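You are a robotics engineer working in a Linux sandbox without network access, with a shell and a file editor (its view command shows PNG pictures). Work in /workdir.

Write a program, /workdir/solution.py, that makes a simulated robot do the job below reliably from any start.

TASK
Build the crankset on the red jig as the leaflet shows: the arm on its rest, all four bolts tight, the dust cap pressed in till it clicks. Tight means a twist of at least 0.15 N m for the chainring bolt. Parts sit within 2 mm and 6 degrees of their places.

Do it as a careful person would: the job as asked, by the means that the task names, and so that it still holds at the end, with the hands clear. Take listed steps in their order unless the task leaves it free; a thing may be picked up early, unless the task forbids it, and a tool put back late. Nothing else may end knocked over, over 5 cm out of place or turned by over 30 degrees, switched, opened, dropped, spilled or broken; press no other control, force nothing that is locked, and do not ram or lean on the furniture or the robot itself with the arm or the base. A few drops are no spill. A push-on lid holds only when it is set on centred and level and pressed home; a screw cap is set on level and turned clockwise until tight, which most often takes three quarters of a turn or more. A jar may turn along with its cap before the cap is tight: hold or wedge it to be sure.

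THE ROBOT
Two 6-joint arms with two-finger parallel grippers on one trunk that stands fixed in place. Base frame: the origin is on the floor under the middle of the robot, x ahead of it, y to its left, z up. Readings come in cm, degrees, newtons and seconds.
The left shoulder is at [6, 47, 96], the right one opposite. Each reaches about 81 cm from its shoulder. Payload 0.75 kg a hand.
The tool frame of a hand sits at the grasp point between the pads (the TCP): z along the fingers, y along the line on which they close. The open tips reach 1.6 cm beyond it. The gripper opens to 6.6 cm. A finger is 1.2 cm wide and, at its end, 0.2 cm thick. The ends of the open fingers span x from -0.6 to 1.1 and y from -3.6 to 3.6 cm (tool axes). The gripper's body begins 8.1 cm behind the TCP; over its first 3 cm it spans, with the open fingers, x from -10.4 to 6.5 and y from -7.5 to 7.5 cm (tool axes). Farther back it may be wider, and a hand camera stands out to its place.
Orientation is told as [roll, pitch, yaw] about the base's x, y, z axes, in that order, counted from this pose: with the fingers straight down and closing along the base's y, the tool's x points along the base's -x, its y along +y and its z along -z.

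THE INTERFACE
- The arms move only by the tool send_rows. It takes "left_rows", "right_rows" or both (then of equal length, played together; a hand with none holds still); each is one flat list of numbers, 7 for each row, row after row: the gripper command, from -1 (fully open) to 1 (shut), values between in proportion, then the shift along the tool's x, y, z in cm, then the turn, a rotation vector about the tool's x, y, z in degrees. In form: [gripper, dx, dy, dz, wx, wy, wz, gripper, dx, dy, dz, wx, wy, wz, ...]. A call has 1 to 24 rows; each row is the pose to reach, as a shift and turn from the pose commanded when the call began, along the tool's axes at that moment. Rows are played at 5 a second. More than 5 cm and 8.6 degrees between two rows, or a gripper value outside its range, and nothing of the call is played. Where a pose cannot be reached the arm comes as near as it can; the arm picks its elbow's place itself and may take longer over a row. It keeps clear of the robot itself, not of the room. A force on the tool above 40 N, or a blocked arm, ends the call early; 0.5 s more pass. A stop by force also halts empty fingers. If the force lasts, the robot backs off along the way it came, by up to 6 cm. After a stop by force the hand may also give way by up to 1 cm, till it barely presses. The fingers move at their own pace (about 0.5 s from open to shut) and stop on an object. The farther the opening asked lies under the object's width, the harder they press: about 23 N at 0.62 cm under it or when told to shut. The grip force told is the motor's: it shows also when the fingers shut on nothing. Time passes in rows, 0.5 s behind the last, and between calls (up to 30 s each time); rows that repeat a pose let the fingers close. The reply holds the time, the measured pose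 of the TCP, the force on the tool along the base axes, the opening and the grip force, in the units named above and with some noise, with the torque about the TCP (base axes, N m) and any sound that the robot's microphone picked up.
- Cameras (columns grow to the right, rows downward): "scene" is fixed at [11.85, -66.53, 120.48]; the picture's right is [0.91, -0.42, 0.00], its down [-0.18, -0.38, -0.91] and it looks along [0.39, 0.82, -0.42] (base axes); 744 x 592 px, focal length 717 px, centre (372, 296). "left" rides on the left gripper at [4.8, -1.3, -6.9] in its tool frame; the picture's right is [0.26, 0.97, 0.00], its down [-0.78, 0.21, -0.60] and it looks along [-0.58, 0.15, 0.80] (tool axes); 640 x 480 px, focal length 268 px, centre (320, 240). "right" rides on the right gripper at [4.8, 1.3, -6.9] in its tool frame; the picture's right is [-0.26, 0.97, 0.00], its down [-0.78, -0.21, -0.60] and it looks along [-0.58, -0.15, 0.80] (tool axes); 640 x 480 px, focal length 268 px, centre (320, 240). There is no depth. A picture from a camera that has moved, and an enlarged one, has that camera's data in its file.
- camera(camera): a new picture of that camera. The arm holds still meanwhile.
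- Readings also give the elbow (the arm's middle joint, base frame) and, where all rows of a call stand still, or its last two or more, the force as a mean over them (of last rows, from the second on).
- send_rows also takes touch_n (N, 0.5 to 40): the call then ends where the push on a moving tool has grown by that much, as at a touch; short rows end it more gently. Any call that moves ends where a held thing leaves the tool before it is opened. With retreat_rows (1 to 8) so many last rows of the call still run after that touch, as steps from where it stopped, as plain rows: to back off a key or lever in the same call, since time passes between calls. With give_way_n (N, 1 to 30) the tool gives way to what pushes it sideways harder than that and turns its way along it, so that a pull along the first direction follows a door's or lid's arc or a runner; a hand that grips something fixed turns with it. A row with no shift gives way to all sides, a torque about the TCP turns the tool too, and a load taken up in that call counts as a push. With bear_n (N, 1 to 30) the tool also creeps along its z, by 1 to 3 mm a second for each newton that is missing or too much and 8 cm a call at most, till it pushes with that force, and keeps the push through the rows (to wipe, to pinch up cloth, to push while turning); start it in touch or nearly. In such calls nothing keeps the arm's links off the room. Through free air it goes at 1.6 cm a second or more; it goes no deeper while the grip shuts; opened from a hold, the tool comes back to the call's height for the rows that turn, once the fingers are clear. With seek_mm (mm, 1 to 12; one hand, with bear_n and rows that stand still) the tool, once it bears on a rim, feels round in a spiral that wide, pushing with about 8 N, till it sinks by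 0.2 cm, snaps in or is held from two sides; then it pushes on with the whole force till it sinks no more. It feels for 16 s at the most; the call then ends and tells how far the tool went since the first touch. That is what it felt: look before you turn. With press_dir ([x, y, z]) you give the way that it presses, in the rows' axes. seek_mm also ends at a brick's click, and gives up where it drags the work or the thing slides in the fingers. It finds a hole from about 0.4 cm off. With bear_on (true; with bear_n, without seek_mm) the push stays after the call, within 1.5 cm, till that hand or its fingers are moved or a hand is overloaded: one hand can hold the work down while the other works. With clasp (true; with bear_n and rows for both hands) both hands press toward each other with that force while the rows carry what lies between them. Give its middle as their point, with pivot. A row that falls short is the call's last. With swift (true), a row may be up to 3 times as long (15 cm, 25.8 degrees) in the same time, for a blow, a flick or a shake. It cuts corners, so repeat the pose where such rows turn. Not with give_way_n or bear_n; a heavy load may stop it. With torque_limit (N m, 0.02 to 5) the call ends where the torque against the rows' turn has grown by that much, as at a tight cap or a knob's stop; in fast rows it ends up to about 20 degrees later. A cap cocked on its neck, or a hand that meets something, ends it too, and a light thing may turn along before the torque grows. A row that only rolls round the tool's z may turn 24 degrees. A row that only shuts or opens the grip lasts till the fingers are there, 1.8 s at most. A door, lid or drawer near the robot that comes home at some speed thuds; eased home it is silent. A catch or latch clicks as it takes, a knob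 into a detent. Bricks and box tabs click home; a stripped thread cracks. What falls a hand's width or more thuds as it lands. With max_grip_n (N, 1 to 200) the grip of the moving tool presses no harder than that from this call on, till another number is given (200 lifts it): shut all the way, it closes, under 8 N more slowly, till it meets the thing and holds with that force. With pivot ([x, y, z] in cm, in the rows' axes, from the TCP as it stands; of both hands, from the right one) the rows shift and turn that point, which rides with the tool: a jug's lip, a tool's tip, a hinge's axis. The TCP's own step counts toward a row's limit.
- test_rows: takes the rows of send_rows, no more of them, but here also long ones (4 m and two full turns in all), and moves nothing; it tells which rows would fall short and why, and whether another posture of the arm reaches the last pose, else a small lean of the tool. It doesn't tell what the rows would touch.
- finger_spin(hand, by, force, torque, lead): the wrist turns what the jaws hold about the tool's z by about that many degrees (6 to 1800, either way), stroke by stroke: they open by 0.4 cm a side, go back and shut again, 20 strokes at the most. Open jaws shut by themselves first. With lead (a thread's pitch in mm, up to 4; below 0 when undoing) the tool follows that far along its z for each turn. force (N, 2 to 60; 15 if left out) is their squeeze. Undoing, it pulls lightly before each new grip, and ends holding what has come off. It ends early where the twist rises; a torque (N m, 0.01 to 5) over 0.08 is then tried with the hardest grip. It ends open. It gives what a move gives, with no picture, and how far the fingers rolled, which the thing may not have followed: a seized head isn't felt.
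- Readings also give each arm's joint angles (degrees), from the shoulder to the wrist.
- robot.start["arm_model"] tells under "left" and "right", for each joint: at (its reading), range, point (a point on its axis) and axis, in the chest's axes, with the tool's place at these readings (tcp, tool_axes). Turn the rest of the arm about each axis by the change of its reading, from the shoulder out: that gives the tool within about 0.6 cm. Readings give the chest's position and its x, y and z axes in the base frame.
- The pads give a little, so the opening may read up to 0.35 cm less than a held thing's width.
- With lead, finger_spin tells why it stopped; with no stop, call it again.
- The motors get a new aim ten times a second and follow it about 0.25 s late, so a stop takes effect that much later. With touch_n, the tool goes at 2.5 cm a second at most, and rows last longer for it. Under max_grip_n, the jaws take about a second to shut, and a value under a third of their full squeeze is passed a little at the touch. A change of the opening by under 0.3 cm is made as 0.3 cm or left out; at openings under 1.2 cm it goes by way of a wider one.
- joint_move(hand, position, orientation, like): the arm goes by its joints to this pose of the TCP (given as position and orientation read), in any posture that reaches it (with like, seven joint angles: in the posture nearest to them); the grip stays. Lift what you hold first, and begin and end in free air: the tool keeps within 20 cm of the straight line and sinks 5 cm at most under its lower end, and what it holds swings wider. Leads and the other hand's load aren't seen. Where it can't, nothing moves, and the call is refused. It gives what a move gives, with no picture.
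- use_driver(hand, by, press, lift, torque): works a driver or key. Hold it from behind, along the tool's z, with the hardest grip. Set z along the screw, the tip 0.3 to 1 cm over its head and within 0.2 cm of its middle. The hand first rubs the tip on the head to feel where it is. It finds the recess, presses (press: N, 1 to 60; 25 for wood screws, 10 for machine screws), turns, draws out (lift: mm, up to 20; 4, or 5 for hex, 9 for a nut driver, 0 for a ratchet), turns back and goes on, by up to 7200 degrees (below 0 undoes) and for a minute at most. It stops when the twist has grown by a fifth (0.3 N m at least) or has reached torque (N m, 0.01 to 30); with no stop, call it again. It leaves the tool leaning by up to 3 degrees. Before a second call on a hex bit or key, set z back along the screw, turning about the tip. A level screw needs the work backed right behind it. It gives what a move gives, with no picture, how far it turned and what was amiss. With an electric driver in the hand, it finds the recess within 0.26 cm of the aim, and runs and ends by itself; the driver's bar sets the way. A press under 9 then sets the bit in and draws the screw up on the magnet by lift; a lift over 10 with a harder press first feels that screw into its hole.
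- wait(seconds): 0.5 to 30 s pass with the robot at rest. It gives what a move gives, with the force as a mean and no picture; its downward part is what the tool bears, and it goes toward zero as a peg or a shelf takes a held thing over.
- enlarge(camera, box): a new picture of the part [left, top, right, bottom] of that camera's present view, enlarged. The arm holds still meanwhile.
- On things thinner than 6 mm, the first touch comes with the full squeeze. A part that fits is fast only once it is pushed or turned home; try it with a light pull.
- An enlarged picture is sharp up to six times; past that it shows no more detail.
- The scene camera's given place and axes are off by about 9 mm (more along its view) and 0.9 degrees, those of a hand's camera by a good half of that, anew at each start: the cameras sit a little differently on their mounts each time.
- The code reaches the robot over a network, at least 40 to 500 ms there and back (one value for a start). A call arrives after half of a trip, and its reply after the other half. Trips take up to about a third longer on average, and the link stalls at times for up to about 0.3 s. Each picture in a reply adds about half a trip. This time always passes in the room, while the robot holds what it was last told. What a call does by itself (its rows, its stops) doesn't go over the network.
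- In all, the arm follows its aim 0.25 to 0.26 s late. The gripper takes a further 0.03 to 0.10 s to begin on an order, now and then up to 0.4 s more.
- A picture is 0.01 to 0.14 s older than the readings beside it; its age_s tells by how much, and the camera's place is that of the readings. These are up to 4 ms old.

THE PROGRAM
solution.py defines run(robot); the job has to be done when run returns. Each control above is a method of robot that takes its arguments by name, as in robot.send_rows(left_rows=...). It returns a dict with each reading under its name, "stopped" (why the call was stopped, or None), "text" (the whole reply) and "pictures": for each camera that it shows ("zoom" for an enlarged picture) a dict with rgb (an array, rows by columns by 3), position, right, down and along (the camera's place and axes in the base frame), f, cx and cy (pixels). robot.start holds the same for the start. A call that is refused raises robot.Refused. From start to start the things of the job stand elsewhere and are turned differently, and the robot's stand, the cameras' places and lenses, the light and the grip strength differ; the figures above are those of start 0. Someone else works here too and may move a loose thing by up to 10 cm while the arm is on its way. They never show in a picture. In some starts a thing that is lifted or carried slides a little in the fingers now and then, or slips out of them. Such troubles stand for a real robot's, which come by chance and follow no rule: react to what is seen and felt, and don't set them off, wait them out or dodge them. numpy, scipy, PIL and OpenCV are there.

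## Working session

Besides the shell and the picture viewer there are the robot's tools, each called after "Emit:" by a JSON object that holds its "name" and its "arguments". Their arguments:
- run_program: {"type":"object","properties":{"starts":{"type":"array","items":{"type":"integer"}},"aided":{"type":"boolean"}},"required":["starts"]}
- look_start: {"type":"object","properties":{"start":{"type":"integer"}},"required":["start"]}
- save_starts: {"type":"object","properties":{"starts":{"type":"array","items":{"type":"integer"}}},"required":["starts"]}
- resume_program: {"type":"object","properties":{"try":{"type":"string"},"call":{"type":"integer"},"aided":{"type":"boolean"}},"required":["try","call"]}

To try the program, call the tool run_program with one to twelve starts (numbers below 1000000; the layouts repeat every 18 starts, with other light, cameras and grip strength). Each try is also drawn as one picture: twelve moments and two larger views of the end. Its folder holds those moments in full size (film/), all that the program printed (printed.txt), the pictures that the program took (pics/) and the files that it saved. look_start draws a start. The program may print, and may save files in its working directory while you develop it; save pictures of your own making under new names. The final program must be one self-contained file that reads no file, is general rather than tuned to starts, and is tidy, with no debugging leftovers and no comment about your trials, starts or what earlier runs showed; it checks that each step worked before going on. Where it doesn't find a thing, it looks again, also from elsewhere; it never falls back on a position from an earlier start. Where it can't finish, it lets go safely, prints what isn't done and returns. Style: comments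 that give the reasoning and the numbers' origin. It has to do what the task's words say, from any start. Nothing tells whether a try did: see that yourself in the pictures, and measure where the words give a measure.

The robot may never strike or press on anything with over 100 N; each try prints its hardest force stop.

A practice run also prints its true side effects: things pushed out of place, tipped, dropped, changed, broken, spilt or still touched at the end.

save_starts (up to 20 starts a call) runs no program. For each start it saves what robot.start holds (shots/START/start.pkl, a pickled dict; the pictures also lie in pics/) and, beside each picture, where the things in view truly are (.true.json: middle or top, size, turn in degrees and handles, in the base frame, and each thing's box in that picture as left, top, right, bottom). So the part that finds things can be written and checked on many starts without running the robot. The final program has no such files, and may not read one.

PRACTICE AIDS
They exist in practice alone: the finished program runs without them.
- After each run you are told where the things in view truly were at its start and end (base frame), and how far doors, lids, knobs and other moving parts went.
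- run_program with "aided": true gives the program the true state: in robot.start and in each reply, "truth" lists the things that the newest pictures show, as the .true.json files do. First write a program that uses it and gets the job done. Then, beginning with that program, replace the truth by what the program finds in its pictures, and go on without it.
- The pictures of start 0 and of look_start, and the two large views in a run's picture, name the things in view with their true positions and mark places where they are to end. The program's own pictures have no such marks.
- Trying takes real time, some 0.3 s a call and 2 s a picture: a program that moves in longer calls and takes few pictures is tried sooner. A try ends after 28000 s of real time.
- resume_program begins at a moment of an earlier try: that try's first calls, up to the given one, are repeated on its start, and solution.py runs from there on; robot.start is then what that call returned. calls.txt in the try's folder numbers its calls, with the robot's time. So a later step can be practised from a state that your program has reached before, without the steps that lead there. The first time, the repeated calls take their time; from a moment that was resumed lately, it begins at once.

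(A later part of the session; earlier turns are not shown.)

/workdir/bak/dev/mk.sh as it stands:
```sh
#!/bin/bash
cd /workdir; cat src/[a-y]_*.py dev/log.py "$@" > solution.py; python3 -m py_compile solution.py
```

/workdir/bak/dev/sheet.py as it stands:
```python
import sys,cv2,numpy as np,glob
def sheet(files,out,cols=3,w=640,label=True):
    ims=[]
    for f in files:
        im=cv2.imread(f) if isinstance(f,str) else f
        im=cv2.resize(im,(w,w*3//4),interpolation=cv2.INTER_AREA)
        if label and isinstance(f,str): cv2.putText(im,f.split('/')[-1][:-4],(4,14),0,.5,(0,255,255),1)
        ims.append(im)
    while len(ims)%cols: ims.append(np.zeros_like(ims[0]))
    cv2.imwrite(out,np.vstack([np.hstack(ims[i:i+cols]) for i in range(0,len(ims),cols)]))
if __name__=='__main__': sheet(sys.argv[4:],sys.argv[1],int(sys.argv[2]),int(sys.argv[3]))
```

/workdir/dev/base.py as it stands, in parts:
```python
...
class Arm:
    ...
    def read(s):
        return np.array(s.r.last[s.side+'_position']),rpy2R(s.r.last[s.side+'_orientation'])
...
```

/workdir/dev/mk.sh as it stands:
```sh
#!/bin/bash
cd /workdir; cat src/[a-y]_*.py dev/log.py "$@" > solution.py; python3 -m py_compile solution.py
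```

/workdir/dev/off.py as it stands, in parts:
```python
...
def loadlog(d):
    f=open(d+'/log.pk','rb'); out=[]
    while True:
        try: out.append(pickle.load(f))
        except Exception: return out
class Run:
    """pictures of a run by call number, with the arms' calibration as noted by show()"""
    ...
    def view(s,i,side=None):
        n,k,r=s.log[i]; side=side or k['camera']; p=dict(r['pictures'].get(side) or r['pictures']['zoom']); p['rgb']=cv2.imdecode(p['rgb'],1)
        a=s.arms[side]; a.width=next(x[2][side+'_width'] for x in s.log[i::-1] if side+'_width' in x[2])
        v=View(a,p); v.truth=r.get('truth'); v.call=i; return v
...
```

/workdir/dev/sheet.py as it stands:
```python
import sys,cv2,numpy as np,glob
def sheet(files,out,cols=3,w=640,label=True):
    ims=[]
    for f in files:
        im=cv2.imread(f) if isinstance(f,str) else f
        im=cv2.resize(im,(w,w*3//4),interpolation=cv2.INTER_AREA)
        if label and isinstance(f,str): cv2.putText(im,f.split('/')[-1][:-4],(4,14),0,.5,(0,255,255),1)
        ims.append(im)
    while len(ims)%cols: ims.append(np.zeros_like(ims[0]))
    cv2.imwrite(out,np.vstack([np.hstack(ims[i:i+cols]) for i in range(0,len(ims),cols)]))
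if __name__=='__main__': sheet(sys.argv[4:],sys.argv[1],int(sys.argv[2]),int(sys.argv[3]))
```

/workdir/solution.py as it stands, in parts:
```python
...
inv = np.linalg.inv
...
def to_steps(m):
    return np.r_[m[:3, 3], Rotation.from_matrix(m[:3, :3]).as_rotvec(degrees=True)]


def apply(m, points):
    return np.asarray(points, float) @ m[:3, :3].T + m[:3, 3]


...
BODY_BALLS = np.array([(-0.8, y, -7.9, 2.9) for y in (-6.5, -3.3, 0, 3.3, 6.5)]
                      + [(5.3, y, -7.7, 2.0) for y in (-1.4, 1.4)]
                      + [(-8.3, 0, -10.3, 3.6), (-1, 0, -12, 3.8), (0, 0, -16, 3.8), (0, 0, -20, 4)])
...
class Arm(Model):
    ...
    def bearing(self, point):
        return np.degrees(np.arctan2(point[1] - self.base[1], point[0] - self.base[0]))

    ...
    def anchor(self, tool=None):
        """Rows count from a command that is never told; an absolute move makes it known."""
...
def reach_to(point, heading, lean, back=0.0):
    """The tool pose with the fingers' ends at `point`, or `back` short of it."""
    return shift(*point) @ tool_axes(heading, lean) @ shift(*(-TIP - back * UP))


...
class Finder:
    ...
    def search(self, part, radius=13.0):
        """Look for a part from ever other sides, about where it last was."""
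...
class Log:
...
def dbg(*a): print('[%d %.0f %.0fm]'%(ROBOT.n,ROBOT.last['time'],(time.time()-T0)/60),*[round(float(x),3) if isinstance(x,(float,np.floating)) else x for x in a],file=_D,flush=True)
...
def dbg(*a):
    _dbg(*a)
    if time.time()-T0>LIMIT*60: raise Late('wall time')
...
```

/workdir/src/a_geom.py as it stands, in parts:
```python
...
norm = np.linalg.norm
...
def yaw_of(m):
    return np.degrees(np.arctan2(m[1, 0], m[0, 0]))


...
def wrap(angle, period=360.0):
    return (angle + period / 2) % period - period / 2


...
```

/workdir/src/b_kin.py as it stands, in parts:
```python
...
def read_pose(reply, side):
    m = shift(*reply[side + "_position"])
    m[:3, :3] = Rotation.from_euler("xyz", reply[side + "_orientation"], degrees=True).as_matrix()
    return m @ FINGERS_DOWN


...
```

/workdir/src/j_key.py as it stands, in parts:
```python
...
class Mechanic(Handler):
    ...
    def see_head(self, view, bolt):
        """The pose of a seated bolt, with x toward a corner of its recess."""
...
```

View /workdir/runs/029_start42/film.png

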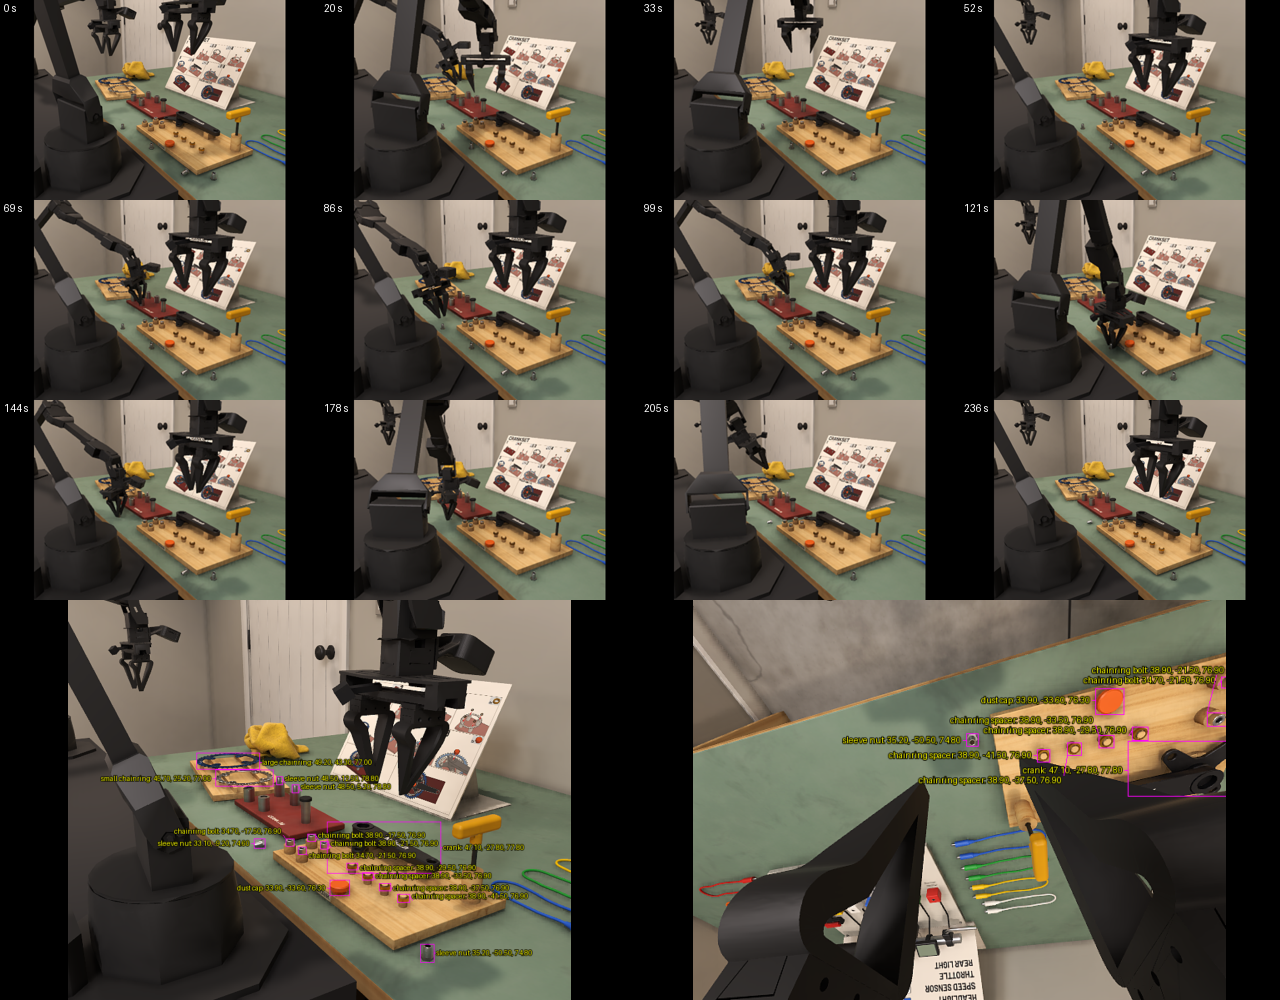

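```bash
cd /workdir; cp solution.py bak/solution_029.py; cat > dev/e23.py <<'E'
import re
def run(robot):
    robot=Log(robot); print('t0',time.strftime('%H:%M:%S'))
    a=Arm(robot,'right'); a.anchor()
    out=[]
    for y in (-5,-15,-25,-35,-47):
        line=[]
        for x in (24,27,30,33,36):
            h=a.bearing((x,y))
            first=reach_to(np.array([x,y,95.]),h+80,0)
            res=[]
            for spin in (150,):
                P=[reach_to(np.array([x,y,95.]),h+s,0) for s in (0,75,spin)]+[reach_to(np.array([x,y,z]),h+spin,0) for z in np.arange(90,59,-1.5)]
                r=robot.test_rows(right_rows=np.ravel([[-1,*to_steps(inv(a.aim)@p)] for p in P]).tolist())
                m=re.search(r'rows? (\d+)',r['text'])
                if 'body' in r['text'] and m:
                    i=int(m.group(1))-1; b=apply(P[min(i,len(P)-1)],BODY_BALLS[7,:3]); line.append('%d:%s'%(i,b.round(1)))
                else: line.append('-')
                dbg(x,y,r['text'][:300].replace('\n',' '))
        print(y,line)
    print('t1',time.strftime('%H:%M:%S'))
E
dev/mk.sh dev/e23.py
```

```text
(no output)
```

Emit:
{"name": "run_program", "arguments": {"starts": [6], "aided": true}}

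```text
start 6: the program ran to its end; ended at 7 s after 26 calls; force stops 0; side effects: none; picture: runs/030_start6/film.png
truly, at the start (base frame, cm): small chainring middle [45.7, 25.2, 77.0], turned -101.0 degrees; large chainring middle [49.2, 43.3, 77.0], turned -101.0 degrees; crank middle [47.1, -27.8, 77.8], turned -90.0 degrees; sleeve nut middle [30.3, -29.5, 74.8], turned -56.0 degrees; chainring spacer middle [38.9, -29.5, 76.9], turned -90.0 degrees; sleeve nut middle [29.1, -12.0, 74.8], turned 3.0 degrees; chainring spacer middle [38.9, -33.5, 76.9], turned -90.0 degrees; sleeve nut middle [30.4, -45.4, 74.6], turned 4.0 degrees; chainring spacer middle [38.9, -37.5, 76.9], turned -90.0 degrees; sleeve nut middle [35.2, -50.5, 74.8], turned -139.0 degrees; chainring spacer middle [38.9, -41.5, 76.9], turned -90.0 degrees; dust cap middle [33.9, -33.6, 76.3], turned -98.0 degrees; chainring bolt middle [34.7, -17.5, 76.9], turned -90.0 degrees; chainring bolt middle [34.7, -21.5, 76.9], turned -90.0 degrees; chainring bolt middle [38.9, -17.5, 76.9], turned -90.0 degrees; chainring bolt middle [38.9, -21.5, 76.9], turned -90.0 degrees
truly, at the end (base frame, cm): small chainring middle [45.7, 25.2, 77.0], turned -101.0 degrees; large chainring middle [49.2, 43.3, 77.0], turned -101.0 degrees; crank middle [47.1, -27.8, 77.8], turned -90.0 degrees; sleeve nut middle [30.3, -29.5, 74.8], turned -56.0 degrees; chainring spacer middle [38.9, -29.5, 76.9], turned -90.0 degrees; sleeve nut middle [29.1, -12.0, 74.8], turned 3.0 degrees; chainring spacer middle [38.9, -33.5, 76.9], turned -90.0 degrees; sleeve nut middle [30.4, -45.4, 74.6], turned 4.0 degrees; chainring spacer middle [38.9, -37.5, 76.9], turned -90.0 degrees; sleeve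 nut middle [35.2, -50.5, 74.8], turned -139.0 degrees; chainring spacer middle [38.9, -41.5, 76.9], turned -90.0 degrees; dust cap middle [33.9, -33.6, 76.3], turned -98.0 degrees; chainring bolt middle [34.7, -17.5, 76.9], turned -90.0 degrees; chainring bolt middle [34.7, -21.5, 76.9], turned -90.0 degrees; chainring bolt middle [38.9, -17.5, 76.9], turned -90.0 degrees; chainring bolt middle [38.9, -21.5, 76.9], turned -90.0 degrees
t0 17:57:00
-5 ['-', '-', '-', '-', '-']
-15 ['-', '-', '-', '-', '-']
-25 ['-', '-', '-', '-', '-']
-35 ['-', '15:[ 18.4 -35.   83.9]', '-', '-', '-']
-47 ['10:[ 16.5 -42.7  91.4]', '13:[ 19.5 -42.7  86.9]', '-', '-', '-']
t1 17:57:33
```

```bash
cd /workdir; cut -c1-260 runs/030_start6/dbg.txt | awk 'NR<=3 || NR==16|| NR==17 || NR==21|| NR==22||NR==23'; python3 - <<'E'
exec(open('dev/off.py').read())
# closest approaches that were fine: lowest x of hand balls by height
best={}
for d in sorted(glob.glob('runs/02[0-9]_start*')):
    if not os.path.exists(d+'/log.pk'): continue
    for i,(n,k,r) in enumerate(loadlog(d)):
        if 'left_position' not in r: continue
        for side in('left','right'):
            p=read_pose(r,side); B=apply(p,BODY_BALLS[:,:3]); j=np.argmin(B[:,0]-BODY_BALLS[:,3]+(B[:,2]>90)*99)
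            if B[j,0]<25 and B[j,2]<90: best[(d[5:],side,int(B[j,1]//8))]=min(best.get((d[5:],side,int(B[j,1]//8)),(99,)),tuple(B[j].round(1))+(j,))
for k,v in best.items(): print(k,np.array(v))
E
```

```text
[2 1 0m] 24 -5 right hand would fall short: row 3, 4, 5, 6, 7, 8, 9, 10, 11, 12, 13, 14, 15, 16, 17, 18, 19, 20, 21, 22, 23, 24 (row 3: joint 6 at its end (1 is at the shoulder); short by 0.2 cm and 34.0 degrees; another posture of the arm reaches the last pos
[3 1 0m] 27 -5 right hand would fall short: row 1, 2, 3, 16, 17, 18, 19, 20, 21, 22, 23, 24 (row 1: the arm would meet the other arm; short by 7.4 cm and 12.0 degrees; another posture of the arm reaches the last pose)
[4 1 0m] 30 -5 right hand would fall short: row 1, 2, 3, 4, 5, 6, 7, 8, 9, 10, 11, 12, 13, 14, 15, 16, 17, 18, 19, 20, 21, 22, 23, 24 (row 1: the arm would meet the other arm; short by 7.0 cm and 12.0 degrees; another posture of the arm reaches the last pose)
[17 1 0m] 24 -35 right hand would fall short: row 3, 4, 5, 6, 7, 8, 9, 10, 11, 12, 13, 14, 15, 16, 17, 18, 19, 20, 21, 22, 23, 24 (row 3: joint 6 at its end (1 is at the shoulder); short by 0.2 cm and 34.0 degrees; another posture of the arm reaches the last p
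[18 1 0m] 27 -35 right hand would fall short: row 16, 17, 18, 19, 20, 21, 22, 23, 24 (row 16: the arm would meet the robot's body; short by 0.5 cm and 0.0 degrees; another posture of the arm reaches the last pose)
[22 1 1m] 24 -47 right hand would fall short: row 11, 12, 13, 14, 15, 16, 17, 18, 19, 20, 21, 22, 23, 24 (row 11: the arm would meet the robot's body; short by 0.7 cm and 0.0 degrees; another posture of the arm reaches the last pose)
[23 1 1m] 27 -47 right hand would fall short: row 14, 15, 16, 17, 18, 19, 20, 21, 22, 23, 24 (row 14: the arm would meet the robot's body; short by 0.8 cm and 0.0 degrees; another posture of the arm reaches the last pose)
[24 1 1m] 30 -47 every row is in reach
('021_start13', 'left', -2) [22.3 -8.9 87.6  0. ]
('021_start24', 'left', -2) [ 22.1 -10.8  86.8   0. ]
('021_start24', 'right', -4) [ 24.9 -28.3  83.6   6. ]
('021_start29', 'right', -3) [ 24.7 -23.5  83.9   6. ]
('021_start29', 'right', -5) [ 23.2 -33.7  83.9   6. ]
('022_start13', 'left', -2) [22.1 -8.9 87.8  0. ]
('022_start13', 'right', -2) [22.5 -9.6 90.   6. ]
('023_start13', 'left', -1) [21.5 -6.7 88.   0. ]
('023_start13', 'left', -2) [23.  -9.4 84.2  0. ]
('024_start13', 'left', -2) [22.3 -8.9 87.6  0. ]
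('024_start13', 'left', -1) [23.6 -1.2 89.3  5. ]
('024_start29', 'right', -3) [ 24.7 -23.3  83.8   6. ]
('024_start29', 'right', -5) [ 23.1 -33.8  83.8   6. ]
('024_start5', 'right', -2) [ 24.6 -14.6  83.7   4. ]
('024_start5', 'left', -1) [24.1 -0.9 87.9  0. ]
('024_start5', 'right', 0) [24.9  4.8 83.3  4. ]
('024_start5', 'left', 0) [23.6  0.3 87.7  0. ]
('028_start6', 'left', -2) [ 22.4 -10.8  87.1   0. ]
('028_start6', 'right', -4) [ 24.9 -28.4  86.9   6. ]
('028_start6', 'right', -6) [ 24.9 -44.3  86.4   6. ]
('028_start6', 'right', -2) [18.2 -9.  85.1  7. ]
('028_start6', 'right', -1) [18.3 -7.5 85.1  7. ]
('028_start7', 'left', 0) [24.1  5.5 84.1  0. ]
('029_start38', 'right', -1) [23.8 -3.4 83.9  7. ]
('029_start42', 'left', -2) [ 22.5 -11.   87.1   0. ]
('029_start42', 'right', -4) [ 24.8 -28.2  83.6   6. ]
('029_start42', 'right', -6) [ 24.8 -44.3  83.2   6. ]
('029_start42', 'right', -1) [19.5 -4.9 84.6  7. ]
('029_start47', 'right', -3) [ 24.8 -23.4  83.9   6. ]
('029_start47', 'right', -5) [ 23.3 -33.5  83.7   6. ]
```

```bash
cd /workdir; ls runs/00[1-4]_*/ | head -30 | tr '\n' ' '; find . -iname "*leaf*" | head; python3 - <<'E'
import cv2
im=cv2.imread('/workdir/runs/029_start38/v0023_over.jpg'); print(im.shape)
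E
```

```text
runs/002_start0/: calls.txt film film.png pics printed.txt solution.py  runs/003_start0/: calls.txt film film.png log.pkl pics printed.txt solution.py  runs/004_start0/: calls.txt film film.png log.pkl pics printed.txt solution.py  runs/004_start13/: calls.txt film film.png (480, 640, 3)
```

```bash
cd /workdir; ls runs/001*/pics runs/002_start0/pics | head -20; python3 - <<'E'
import cv2,glob
f=sorted(glob.glob('/workdir/runs/001*/pics/*zoom*.png'))+sorted(glob.glob('/workdir/runs/002*/pics/*zoom*.png'))
print(f[:10])
E
```

```text
runs/002_start0/pics:
000_left.json
000_left.png
000_right.json
000_right.png
000_scene.json
000_scene.png
001_zoom.json
001_zoom.png
002_zoom.json
002_zoom.png
003_zoom.json
003_zoom.png
004_zoom.json
004_zoom.png
005_zoom.json
005_zoom.png
006_zoom.json
006_zoom.png
007_zoom.json
['/workdir/runs/002_start0/pics/001_zoom.png', '/workdir/runs/002_start0/pics/002_zoom.png', '/workdir/runs/002_start0/pics/003_zoom.png', '/workdir/runs/002_start0/pics/004_zoom.png', '/workdir/runs/002_start0/pics/005_zoom.png', '/workdir/runs/002_start0/pics/006_zoom.png', '/workdir/runs/002_start0/pics/007_zoom.png', '/workdir/runs/002_start0/pics/008_zoom.png', '/workdir/runs/002_start0/pics/009_zoom.png', '/workdir/runs/002_start0/pics/010_zoom.png']ls: cannot access 'runs/001*/pics': No such file or directory
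```

```bash
cd /workdir; rm -f /tmp/a.png; python3 dev/sheet.py /tmp/a.png 3 560 runs/002_start0/pics/00[1-6]_zoom.png
```

```text
(no output)
```

View /tmp/a.png

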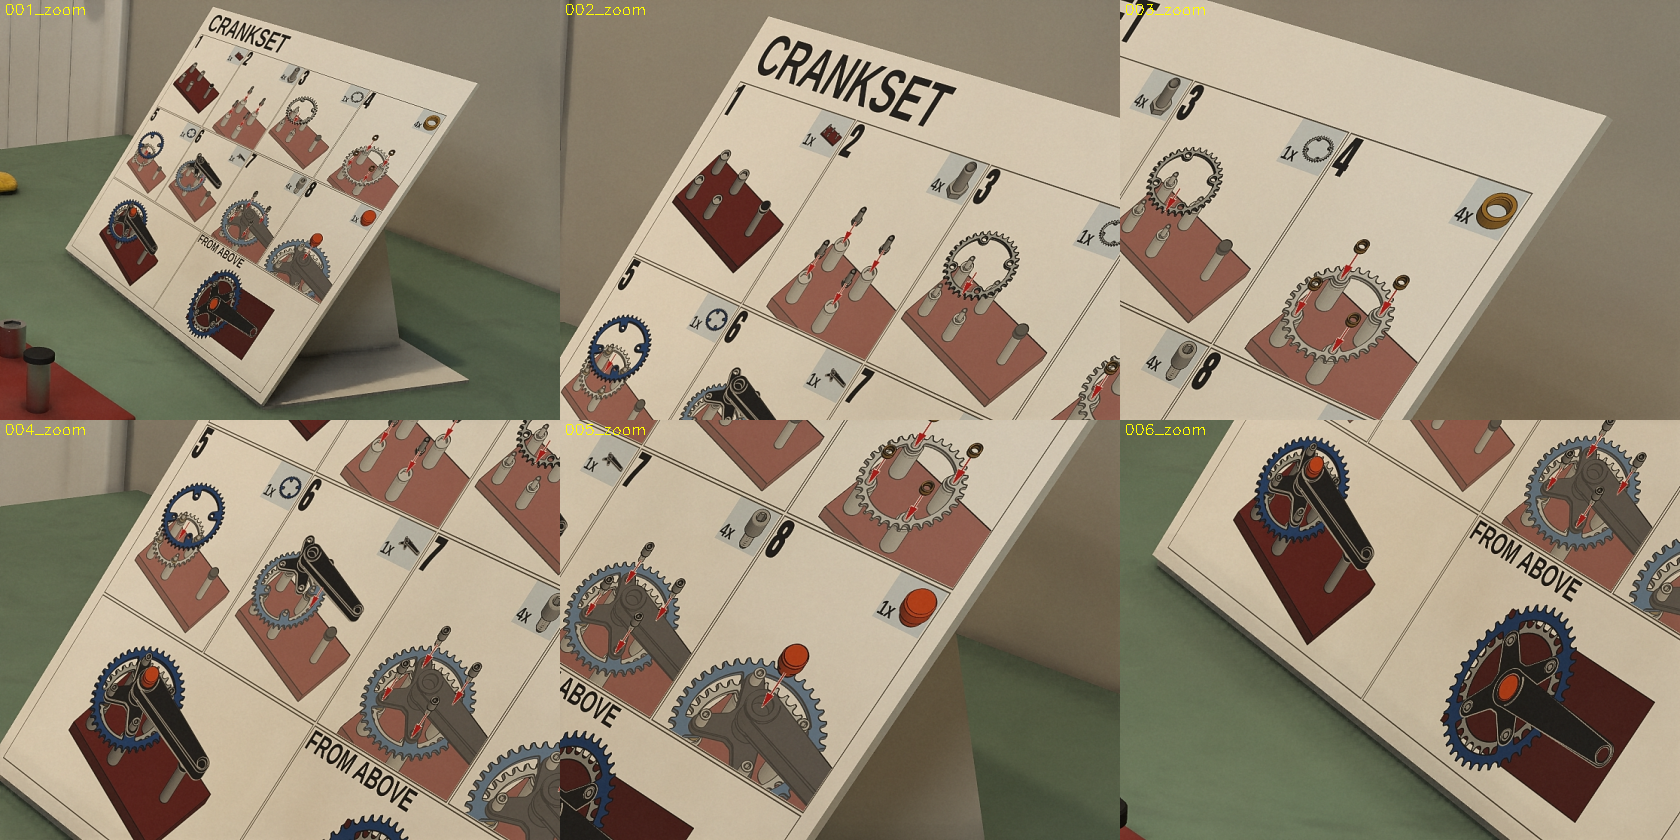

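```bash
cd /workdir; python3 - <<'E'
exec(open('dev/off.py').read())
class M: pass
for n in ('029_start46','029_start47'):
    R=Run(n); out=[]
    for s in R.shows:
        if s[1] in('head','load','sight') and s[3]=='left' and s[2]>400*(n[-1]=='6')+340*(n[-1]=='7'):
            v=R.view(s[2]); P=s[7][0]
            T=[t for t in v.truth or () if t['name']=='chainring bolt' and norm((np.array(t['centre'])-P[:3,3])[:2])<1.8]
            if not T: continue
            try: p=Mechanic.see_head(None,v,P); out.append('%s%d:%.0f'%(s[1][0],s[2],wrap(yaw_of(p)-T[0]['yaw'],60)))
            except Mishap: out.append('%s%d:X'%(s[1][0],s[2]))
    print(n,out)
E
```

```text
029_start46 ['s408:-30', 'l413:-29', 's423:-29', 'h425:-29', 'h485:-29', 's502:-29', 'l509:29', 's517:30', 'h519:-30', 'h612:-30', 's627:30', 'l634:30', 's642:-30', 'h644:-29', 'h738:-29', 's753:-29', 'l761:-29', 's769:30', 'h771:30']
029_start47 ['s348:-29', 'l353:-29', 's361:-29', 'h363:-29', 'h457:-30', 's459:-29', 'l464:-28', 's472:30', 'h474:30', 'h575:-30', 's579:-30', 'l586:30', 's594:-30', 'h596:-29', 'h674:-30', 's688:-29', 'l697:-29', 's705:-29', 'h707:-29']
```

```bash
cd /workdir; sed -n 1,62p src/e_calib.py; grep -h "speck sleeve nut False" runs/028_*/dbg.txt runs/029_start42/dbg.txt | awk '$8>0.42' | cut -c1-90
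```

```text
# ---------------------------------------------------------------------------------------------
# Calibration.  The hand lies some degrees from where it is read, and its camera sits loosely.
# The fingers' outlines give the camera's seat; a few views of a fixed slab give the joints' zeros.
# ---------------------------------------------------------------------------------------------

OFFSET_SPREAD = np.array([0.15, 0.15, 0.15, 3.0, 3.0, 3.0])
MOUNT_SPREAD = np.array([0.45, 0.45, 0.45, 0.35, 0.35, 0.35])
TABLE_GREEN = np.array([0.93, 1.0, 0.915])  # of the square-rooted picture, in white light


def tints(view):
    """Red against green and green against blue, free of brightness."""
    r, g, b = cv2.split(view.image * view.arm.gains)
    total = r + g + b + 0.15
    return (r - g) / total, (g - b) / total


def balance_colours(view):
    """Take the camera's colour cast out: the greenest sixth of a view from above is the table."""
    pixels = view.image[(finger_cover(view) == 0) & (view.image.max(2) > 0.35)][::7]
    green = pixels[:, 1] ** 2 / (pixels[:, 0] ** 1.6 * pixels[:, 2] ** 0.4 + 1e-3)
    table = np.median(pixels[green > np.percentile(green, 84)], 0)
    view.arm.gains = (TABLE_GREEN * table[1] / table).astype(np.float32)


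def redness(view):
    warm, yellow = tints(view)
    return np.clip(np.minimum(warm - 0.055, 0.45 * warm - yellow) * 40, -1, 1)


def woodness(view):
    warm, yellow = tints(view)
    return np.clip(np.minimum.reduce([warm - 0.005, yellow - 0.04, yellow - 0.6 * warm]) * 60, -1, 1)


def is_green(view):
    warm, yellow = tints(view)
    return ((warm < -0.008) & (yellow > 0.005)).astype(np.uint8)


def is_orange(view):
    warm, yellow = tints(view)
    return (warm > 0.075) & (yellow > 0.065)


def finger_cover(view):
    """1 where a finger (with a margin) hides the room."""
    cover = np.zeros(view.rgb.shape[:2], np.uint8)
    for s in (1, -1):
        corners = [(x, s * (view.width / 2 + out), z) for z, xs, outs in
                   ((1.7, (-0.25, 0.9), (-0.08, 0.35)), (-4.5, (-2.5, 2.3), (0.45, 3.4)))
                   for x in xs for out in outs]
        u = view.project(apply(inv(view.arm.mount), corners)).clip(-20000, 20000)
        cv2.fillConvexPoly(cover, cv2.convexHull(u.astype(np.int32)), 1)
    return cover


def seat_camera(view):
    """Set the camera's place on the hand from the black fingers' outlines; give their edge points."""
    light = view.image.max(2)
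    dark = np.clip((np.percentile(light, 15) * 1.55 - light) * 15, -1, 1).astype(np.float32)
    maps = [cv2.GaussianBlur(dark, (0, 0), blur) for blur in (10, 5, 2)]
[37 43 2m]   speck sleeve nut False 1.004 95 [ 54.49 -29.6   74.12]
[33 52 2m]   speck sleeve nut False 0.682 96 [ 30.71 -45.45  74.1 ]
[33 43 1m]   speck sleeve nut False 0.654 89 [ 30.75 -45.51  74.04]
```

```bash
cd /workdir && wc -l src/*.py && cat src/a_geom.py src/b_kin.py
```

```text
    92 src/a_geom.py
    87 src/b_kin.py
   327 src/c_vision.py
   310 src/d_shapes.py
   154 src/e_calib.py
    87 src/f_room.py
   342 src/g_arm.py
   210 src/h_survey.py
   296 src/i_handle.py
   230 src/j_key.py
   394 src/k_job.py
    13 src/z_run.py
  2542 total
import cv2
import numpy as np
from scipy.optimize import least_squares
from scipy.spatial.transform import Rotation

cv2.setNumThreads(1)

# ---------------------------------------------------------------------------------------------
# Geometry.  Lengths are in cm, angles in degrees, poses are 4 x 4 matrices.
# ---------------------------------------------------------------------------------------------

inv = np.linalg.inv
norm = np.linalg.norm
UP = np.array([0.0, 0.0, 1.0])
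FINGERS_DOWN = np.diag([-1.0, 1.0, -1.0, 1.0])  # the tool at roll = pitch = yaw = 0


def shift(x=0.0, y=0.0, z=0.0):
    m = np.eye(4)
    m[:3, 3] = x, y, z
    return m


def turn(axis, angle):
    """Rotation about the x (0), y (1) or z (2) axis."""
    c, s = np.cos(np.radians(angle)), np.sin(np.radians(angle))
    i, j = (axis + 1) % 3, (axis + 2) % 3
    m = np.eye(4)
    m[i, i], m[i, j], m[j, i], m[j, j] = c, -s, s, c
    return m


def flat(x, y, z, yaw=0.0):
    """Pose of a thing that lies level."""
    return shift(x, y, z) @ turn(2, yaw)


def from_steps(v):
    """Pose(s) from [shift, rotation vector]."""
    v = np.asarray(v, float)
    m = np.tile(np.eye(4), v.shape[:-1] + (1, 1))
    m[..., :3, :3] = Rotation.from_rotvec(v[..., 3:], degrees=True).as_matrix()
    m[..., :3, 3] = v[..., :3]
    return m


def to_steps(m):
    return np.r_[m[:3, 3], Rotation.from_matrix(m[:3, :3]).as_rotvec(degrees=True)]


def apply(m, points):
    return np.asarray(points, float) @ m[:3, :3].T + m[:3, 3]


def place_of(m):
    return m[:3, 3].copy()


def yaw_of(m):
    return np.degrees(np.arctan2(m[1, 0], m[0, 0]))


def tilt_of(m):
    return np.degrees(np.arccos(np.clip(m[2, 2], -1, 1)))


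def wrap(angle, period=360.0):
    return (angle + period / 2) % period - period / 2


def polar(radius, angle, z=0.0):
    a = np.radians(angle)
    return np.stack(np.broadcast_arrays(radius * np.cos(a), radius * np.sin(a), z), -1)


def ball(centre, radius):
    return np.asarray(centre) + radius * np.vstack([np.eye(3), -np.eye(3)])


def frame(x_axis, y_axis, z_axis, origin):
    """The nearest proper pose to three rounded axes."""
    u, _, v = np.linalg.svd(np.array([x_axis, y_axis, z_axis], float).T)
    m = shift(*origin)
    m[:3, :3] = u @ v
    return m


def tool_axes(heading, lean):
    """Fingers down, but leaning about their closing line so that they point toward `heading`."""
    return turn(2, heading) @ turn(1, -lean) @ FINGERS_DOWN


# ---------------------------------------------------------------------------------------------
# Kinematics.  Link lengths are those of robot.start["arm_model"].
# ---------------------------------------------------------------------------------------------

LINKS = ((2, (0, 0, 0)), (1, (6, 0, 30)), (1, (20, 0, 0)),
         (0, (10, 0, 0)), (1, (10.5, 0, 0)), (0, (9.47, 0, 0)))
UPPER_ARM, FOREARM, HAND = np.hypot(6, 30), 30.0, 19.97
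KINK = np.arctan2(6, 30)
FLANGE_TO_TOOL = turn(1, 90)


def forward(shoulder, q):
    """Tool pose for waist, shoulder, elbow, forearm roll, wrist pitch and wrist roll."""
    m = shift(*shoulder)
    for (axis, link), angle in zip(LINKS, q - np.array([0, 0, 90, 0, 0, 0])):
        m = m @ turn(axis, angle) @ shift(*link)
    return m @ FLANGE_TO_TOOL


def wrist_of(tool):
    return tool[..., :3, 3] - HAND * tool[..., :3, 2]


def backward(shoulder, tool):
    """The joint angles for a tool pose (or for each of many), elbow up."""
    x, y, z = np.moveaxis(wrist_of(tool) - shoulder, -1, 0)
    waist = np.arctan2(y, x)
    bend = np.arccos(np.clip((x * x + y * y + z * z - UPPER_ARM ** 2 - FOREARM ** 2)
                             / (2 * UPPER_ARM * FOREARM), -1, 1))
    lift = (np.arctan2(np.hypot(x, y), z)
            - np.arctan2(FOREARM * np.sin(bend), UPPER_ARM + FOREARM * np.cos(bend)))
    forearm = Rotation.from_euler("ZY", np.c_[waist.ravel(), np.ravel(lift + bend) - np.pi / 2])
    r = (forearm.inv().as_matrix().reshape(tool.shape[:-2] + (3, 3))
         @ (tool @ FLANGE_TO_TOOL.T)[..., :3, :3])
    s = np.where(r[..., 2, 0] > 0, -1, 1)  # the wrist bends down or up, as rolls the forearm less
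    return np.degrees(np.stack([waist, lift - KINK, bend + KINK,
                                np.arctan2(s * r[..., 1, 0], -s * r[..., 2, 0]),
                                s * np.arccos(np.clip(r[..., 0, 0], -1, 1)),
                                np.arctan2(s * r[..., 0, 1], s * r[..., 0, 2])], -1))


class Model:
    """One arm's geometry: what its joint readings mean, and where its camera sits."""

    def __init__(self, side):
        self.side = side
        self.shoulder = np.array([6.0, 47.0 if side == "left" else -47.0, 96.0])
        self.mount = nominal_mount(side)
        self.gains = np.ones(3, np.float32)
        self.width = 6.6
        self.set_offsets(np.zeros(6))

    def set_offsets(self, offsets):
        """The joints' zeros turn the hand by degrees, yet its tips are read right within mm."""
        q = np.array([0, 10, 80, 0, 90, 0.0])
        self.offsets = offsets
        self.base = self.shoulder + (forward(self.shoulder, q)
                                     - forward(self.shoulder, q + offsets))[:3, 3]

    def set_level(self, rise):
        """Make both arms agree on the table's height."""
        self.base = self.base + rise * UP

    def true_pose(self, q):
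        return forward(self.base, q + self.offsets)

    def joints_for(self, tool):
        return backward(self.base, tool) - self.offsets


def nominal_mount(side):
    """Hand camera in the tool frame, as the pictures' data give it."""
    s = 1 if side == "right" else -1
    return frame((-0.256 * s, 0.967, 0), (-0.776, -0.205 * s, -0.597),
                 (-0.577, -0.153 * s, 0.802), (4.785, 1.265 * s, -6.93))


def read_pose(reply, side):
    m = shift(*reply[side + "_position"])
    m[:3, :3] = Rotation.from_euler("xyz", reply[side + "_orientation"], degrees=True).as_matrix()
    return m @ FINGERS_DOWN


def camera_pose(picture):
    return frame(picture["right"], picture["down"], picture["along"], picture["position"])
```

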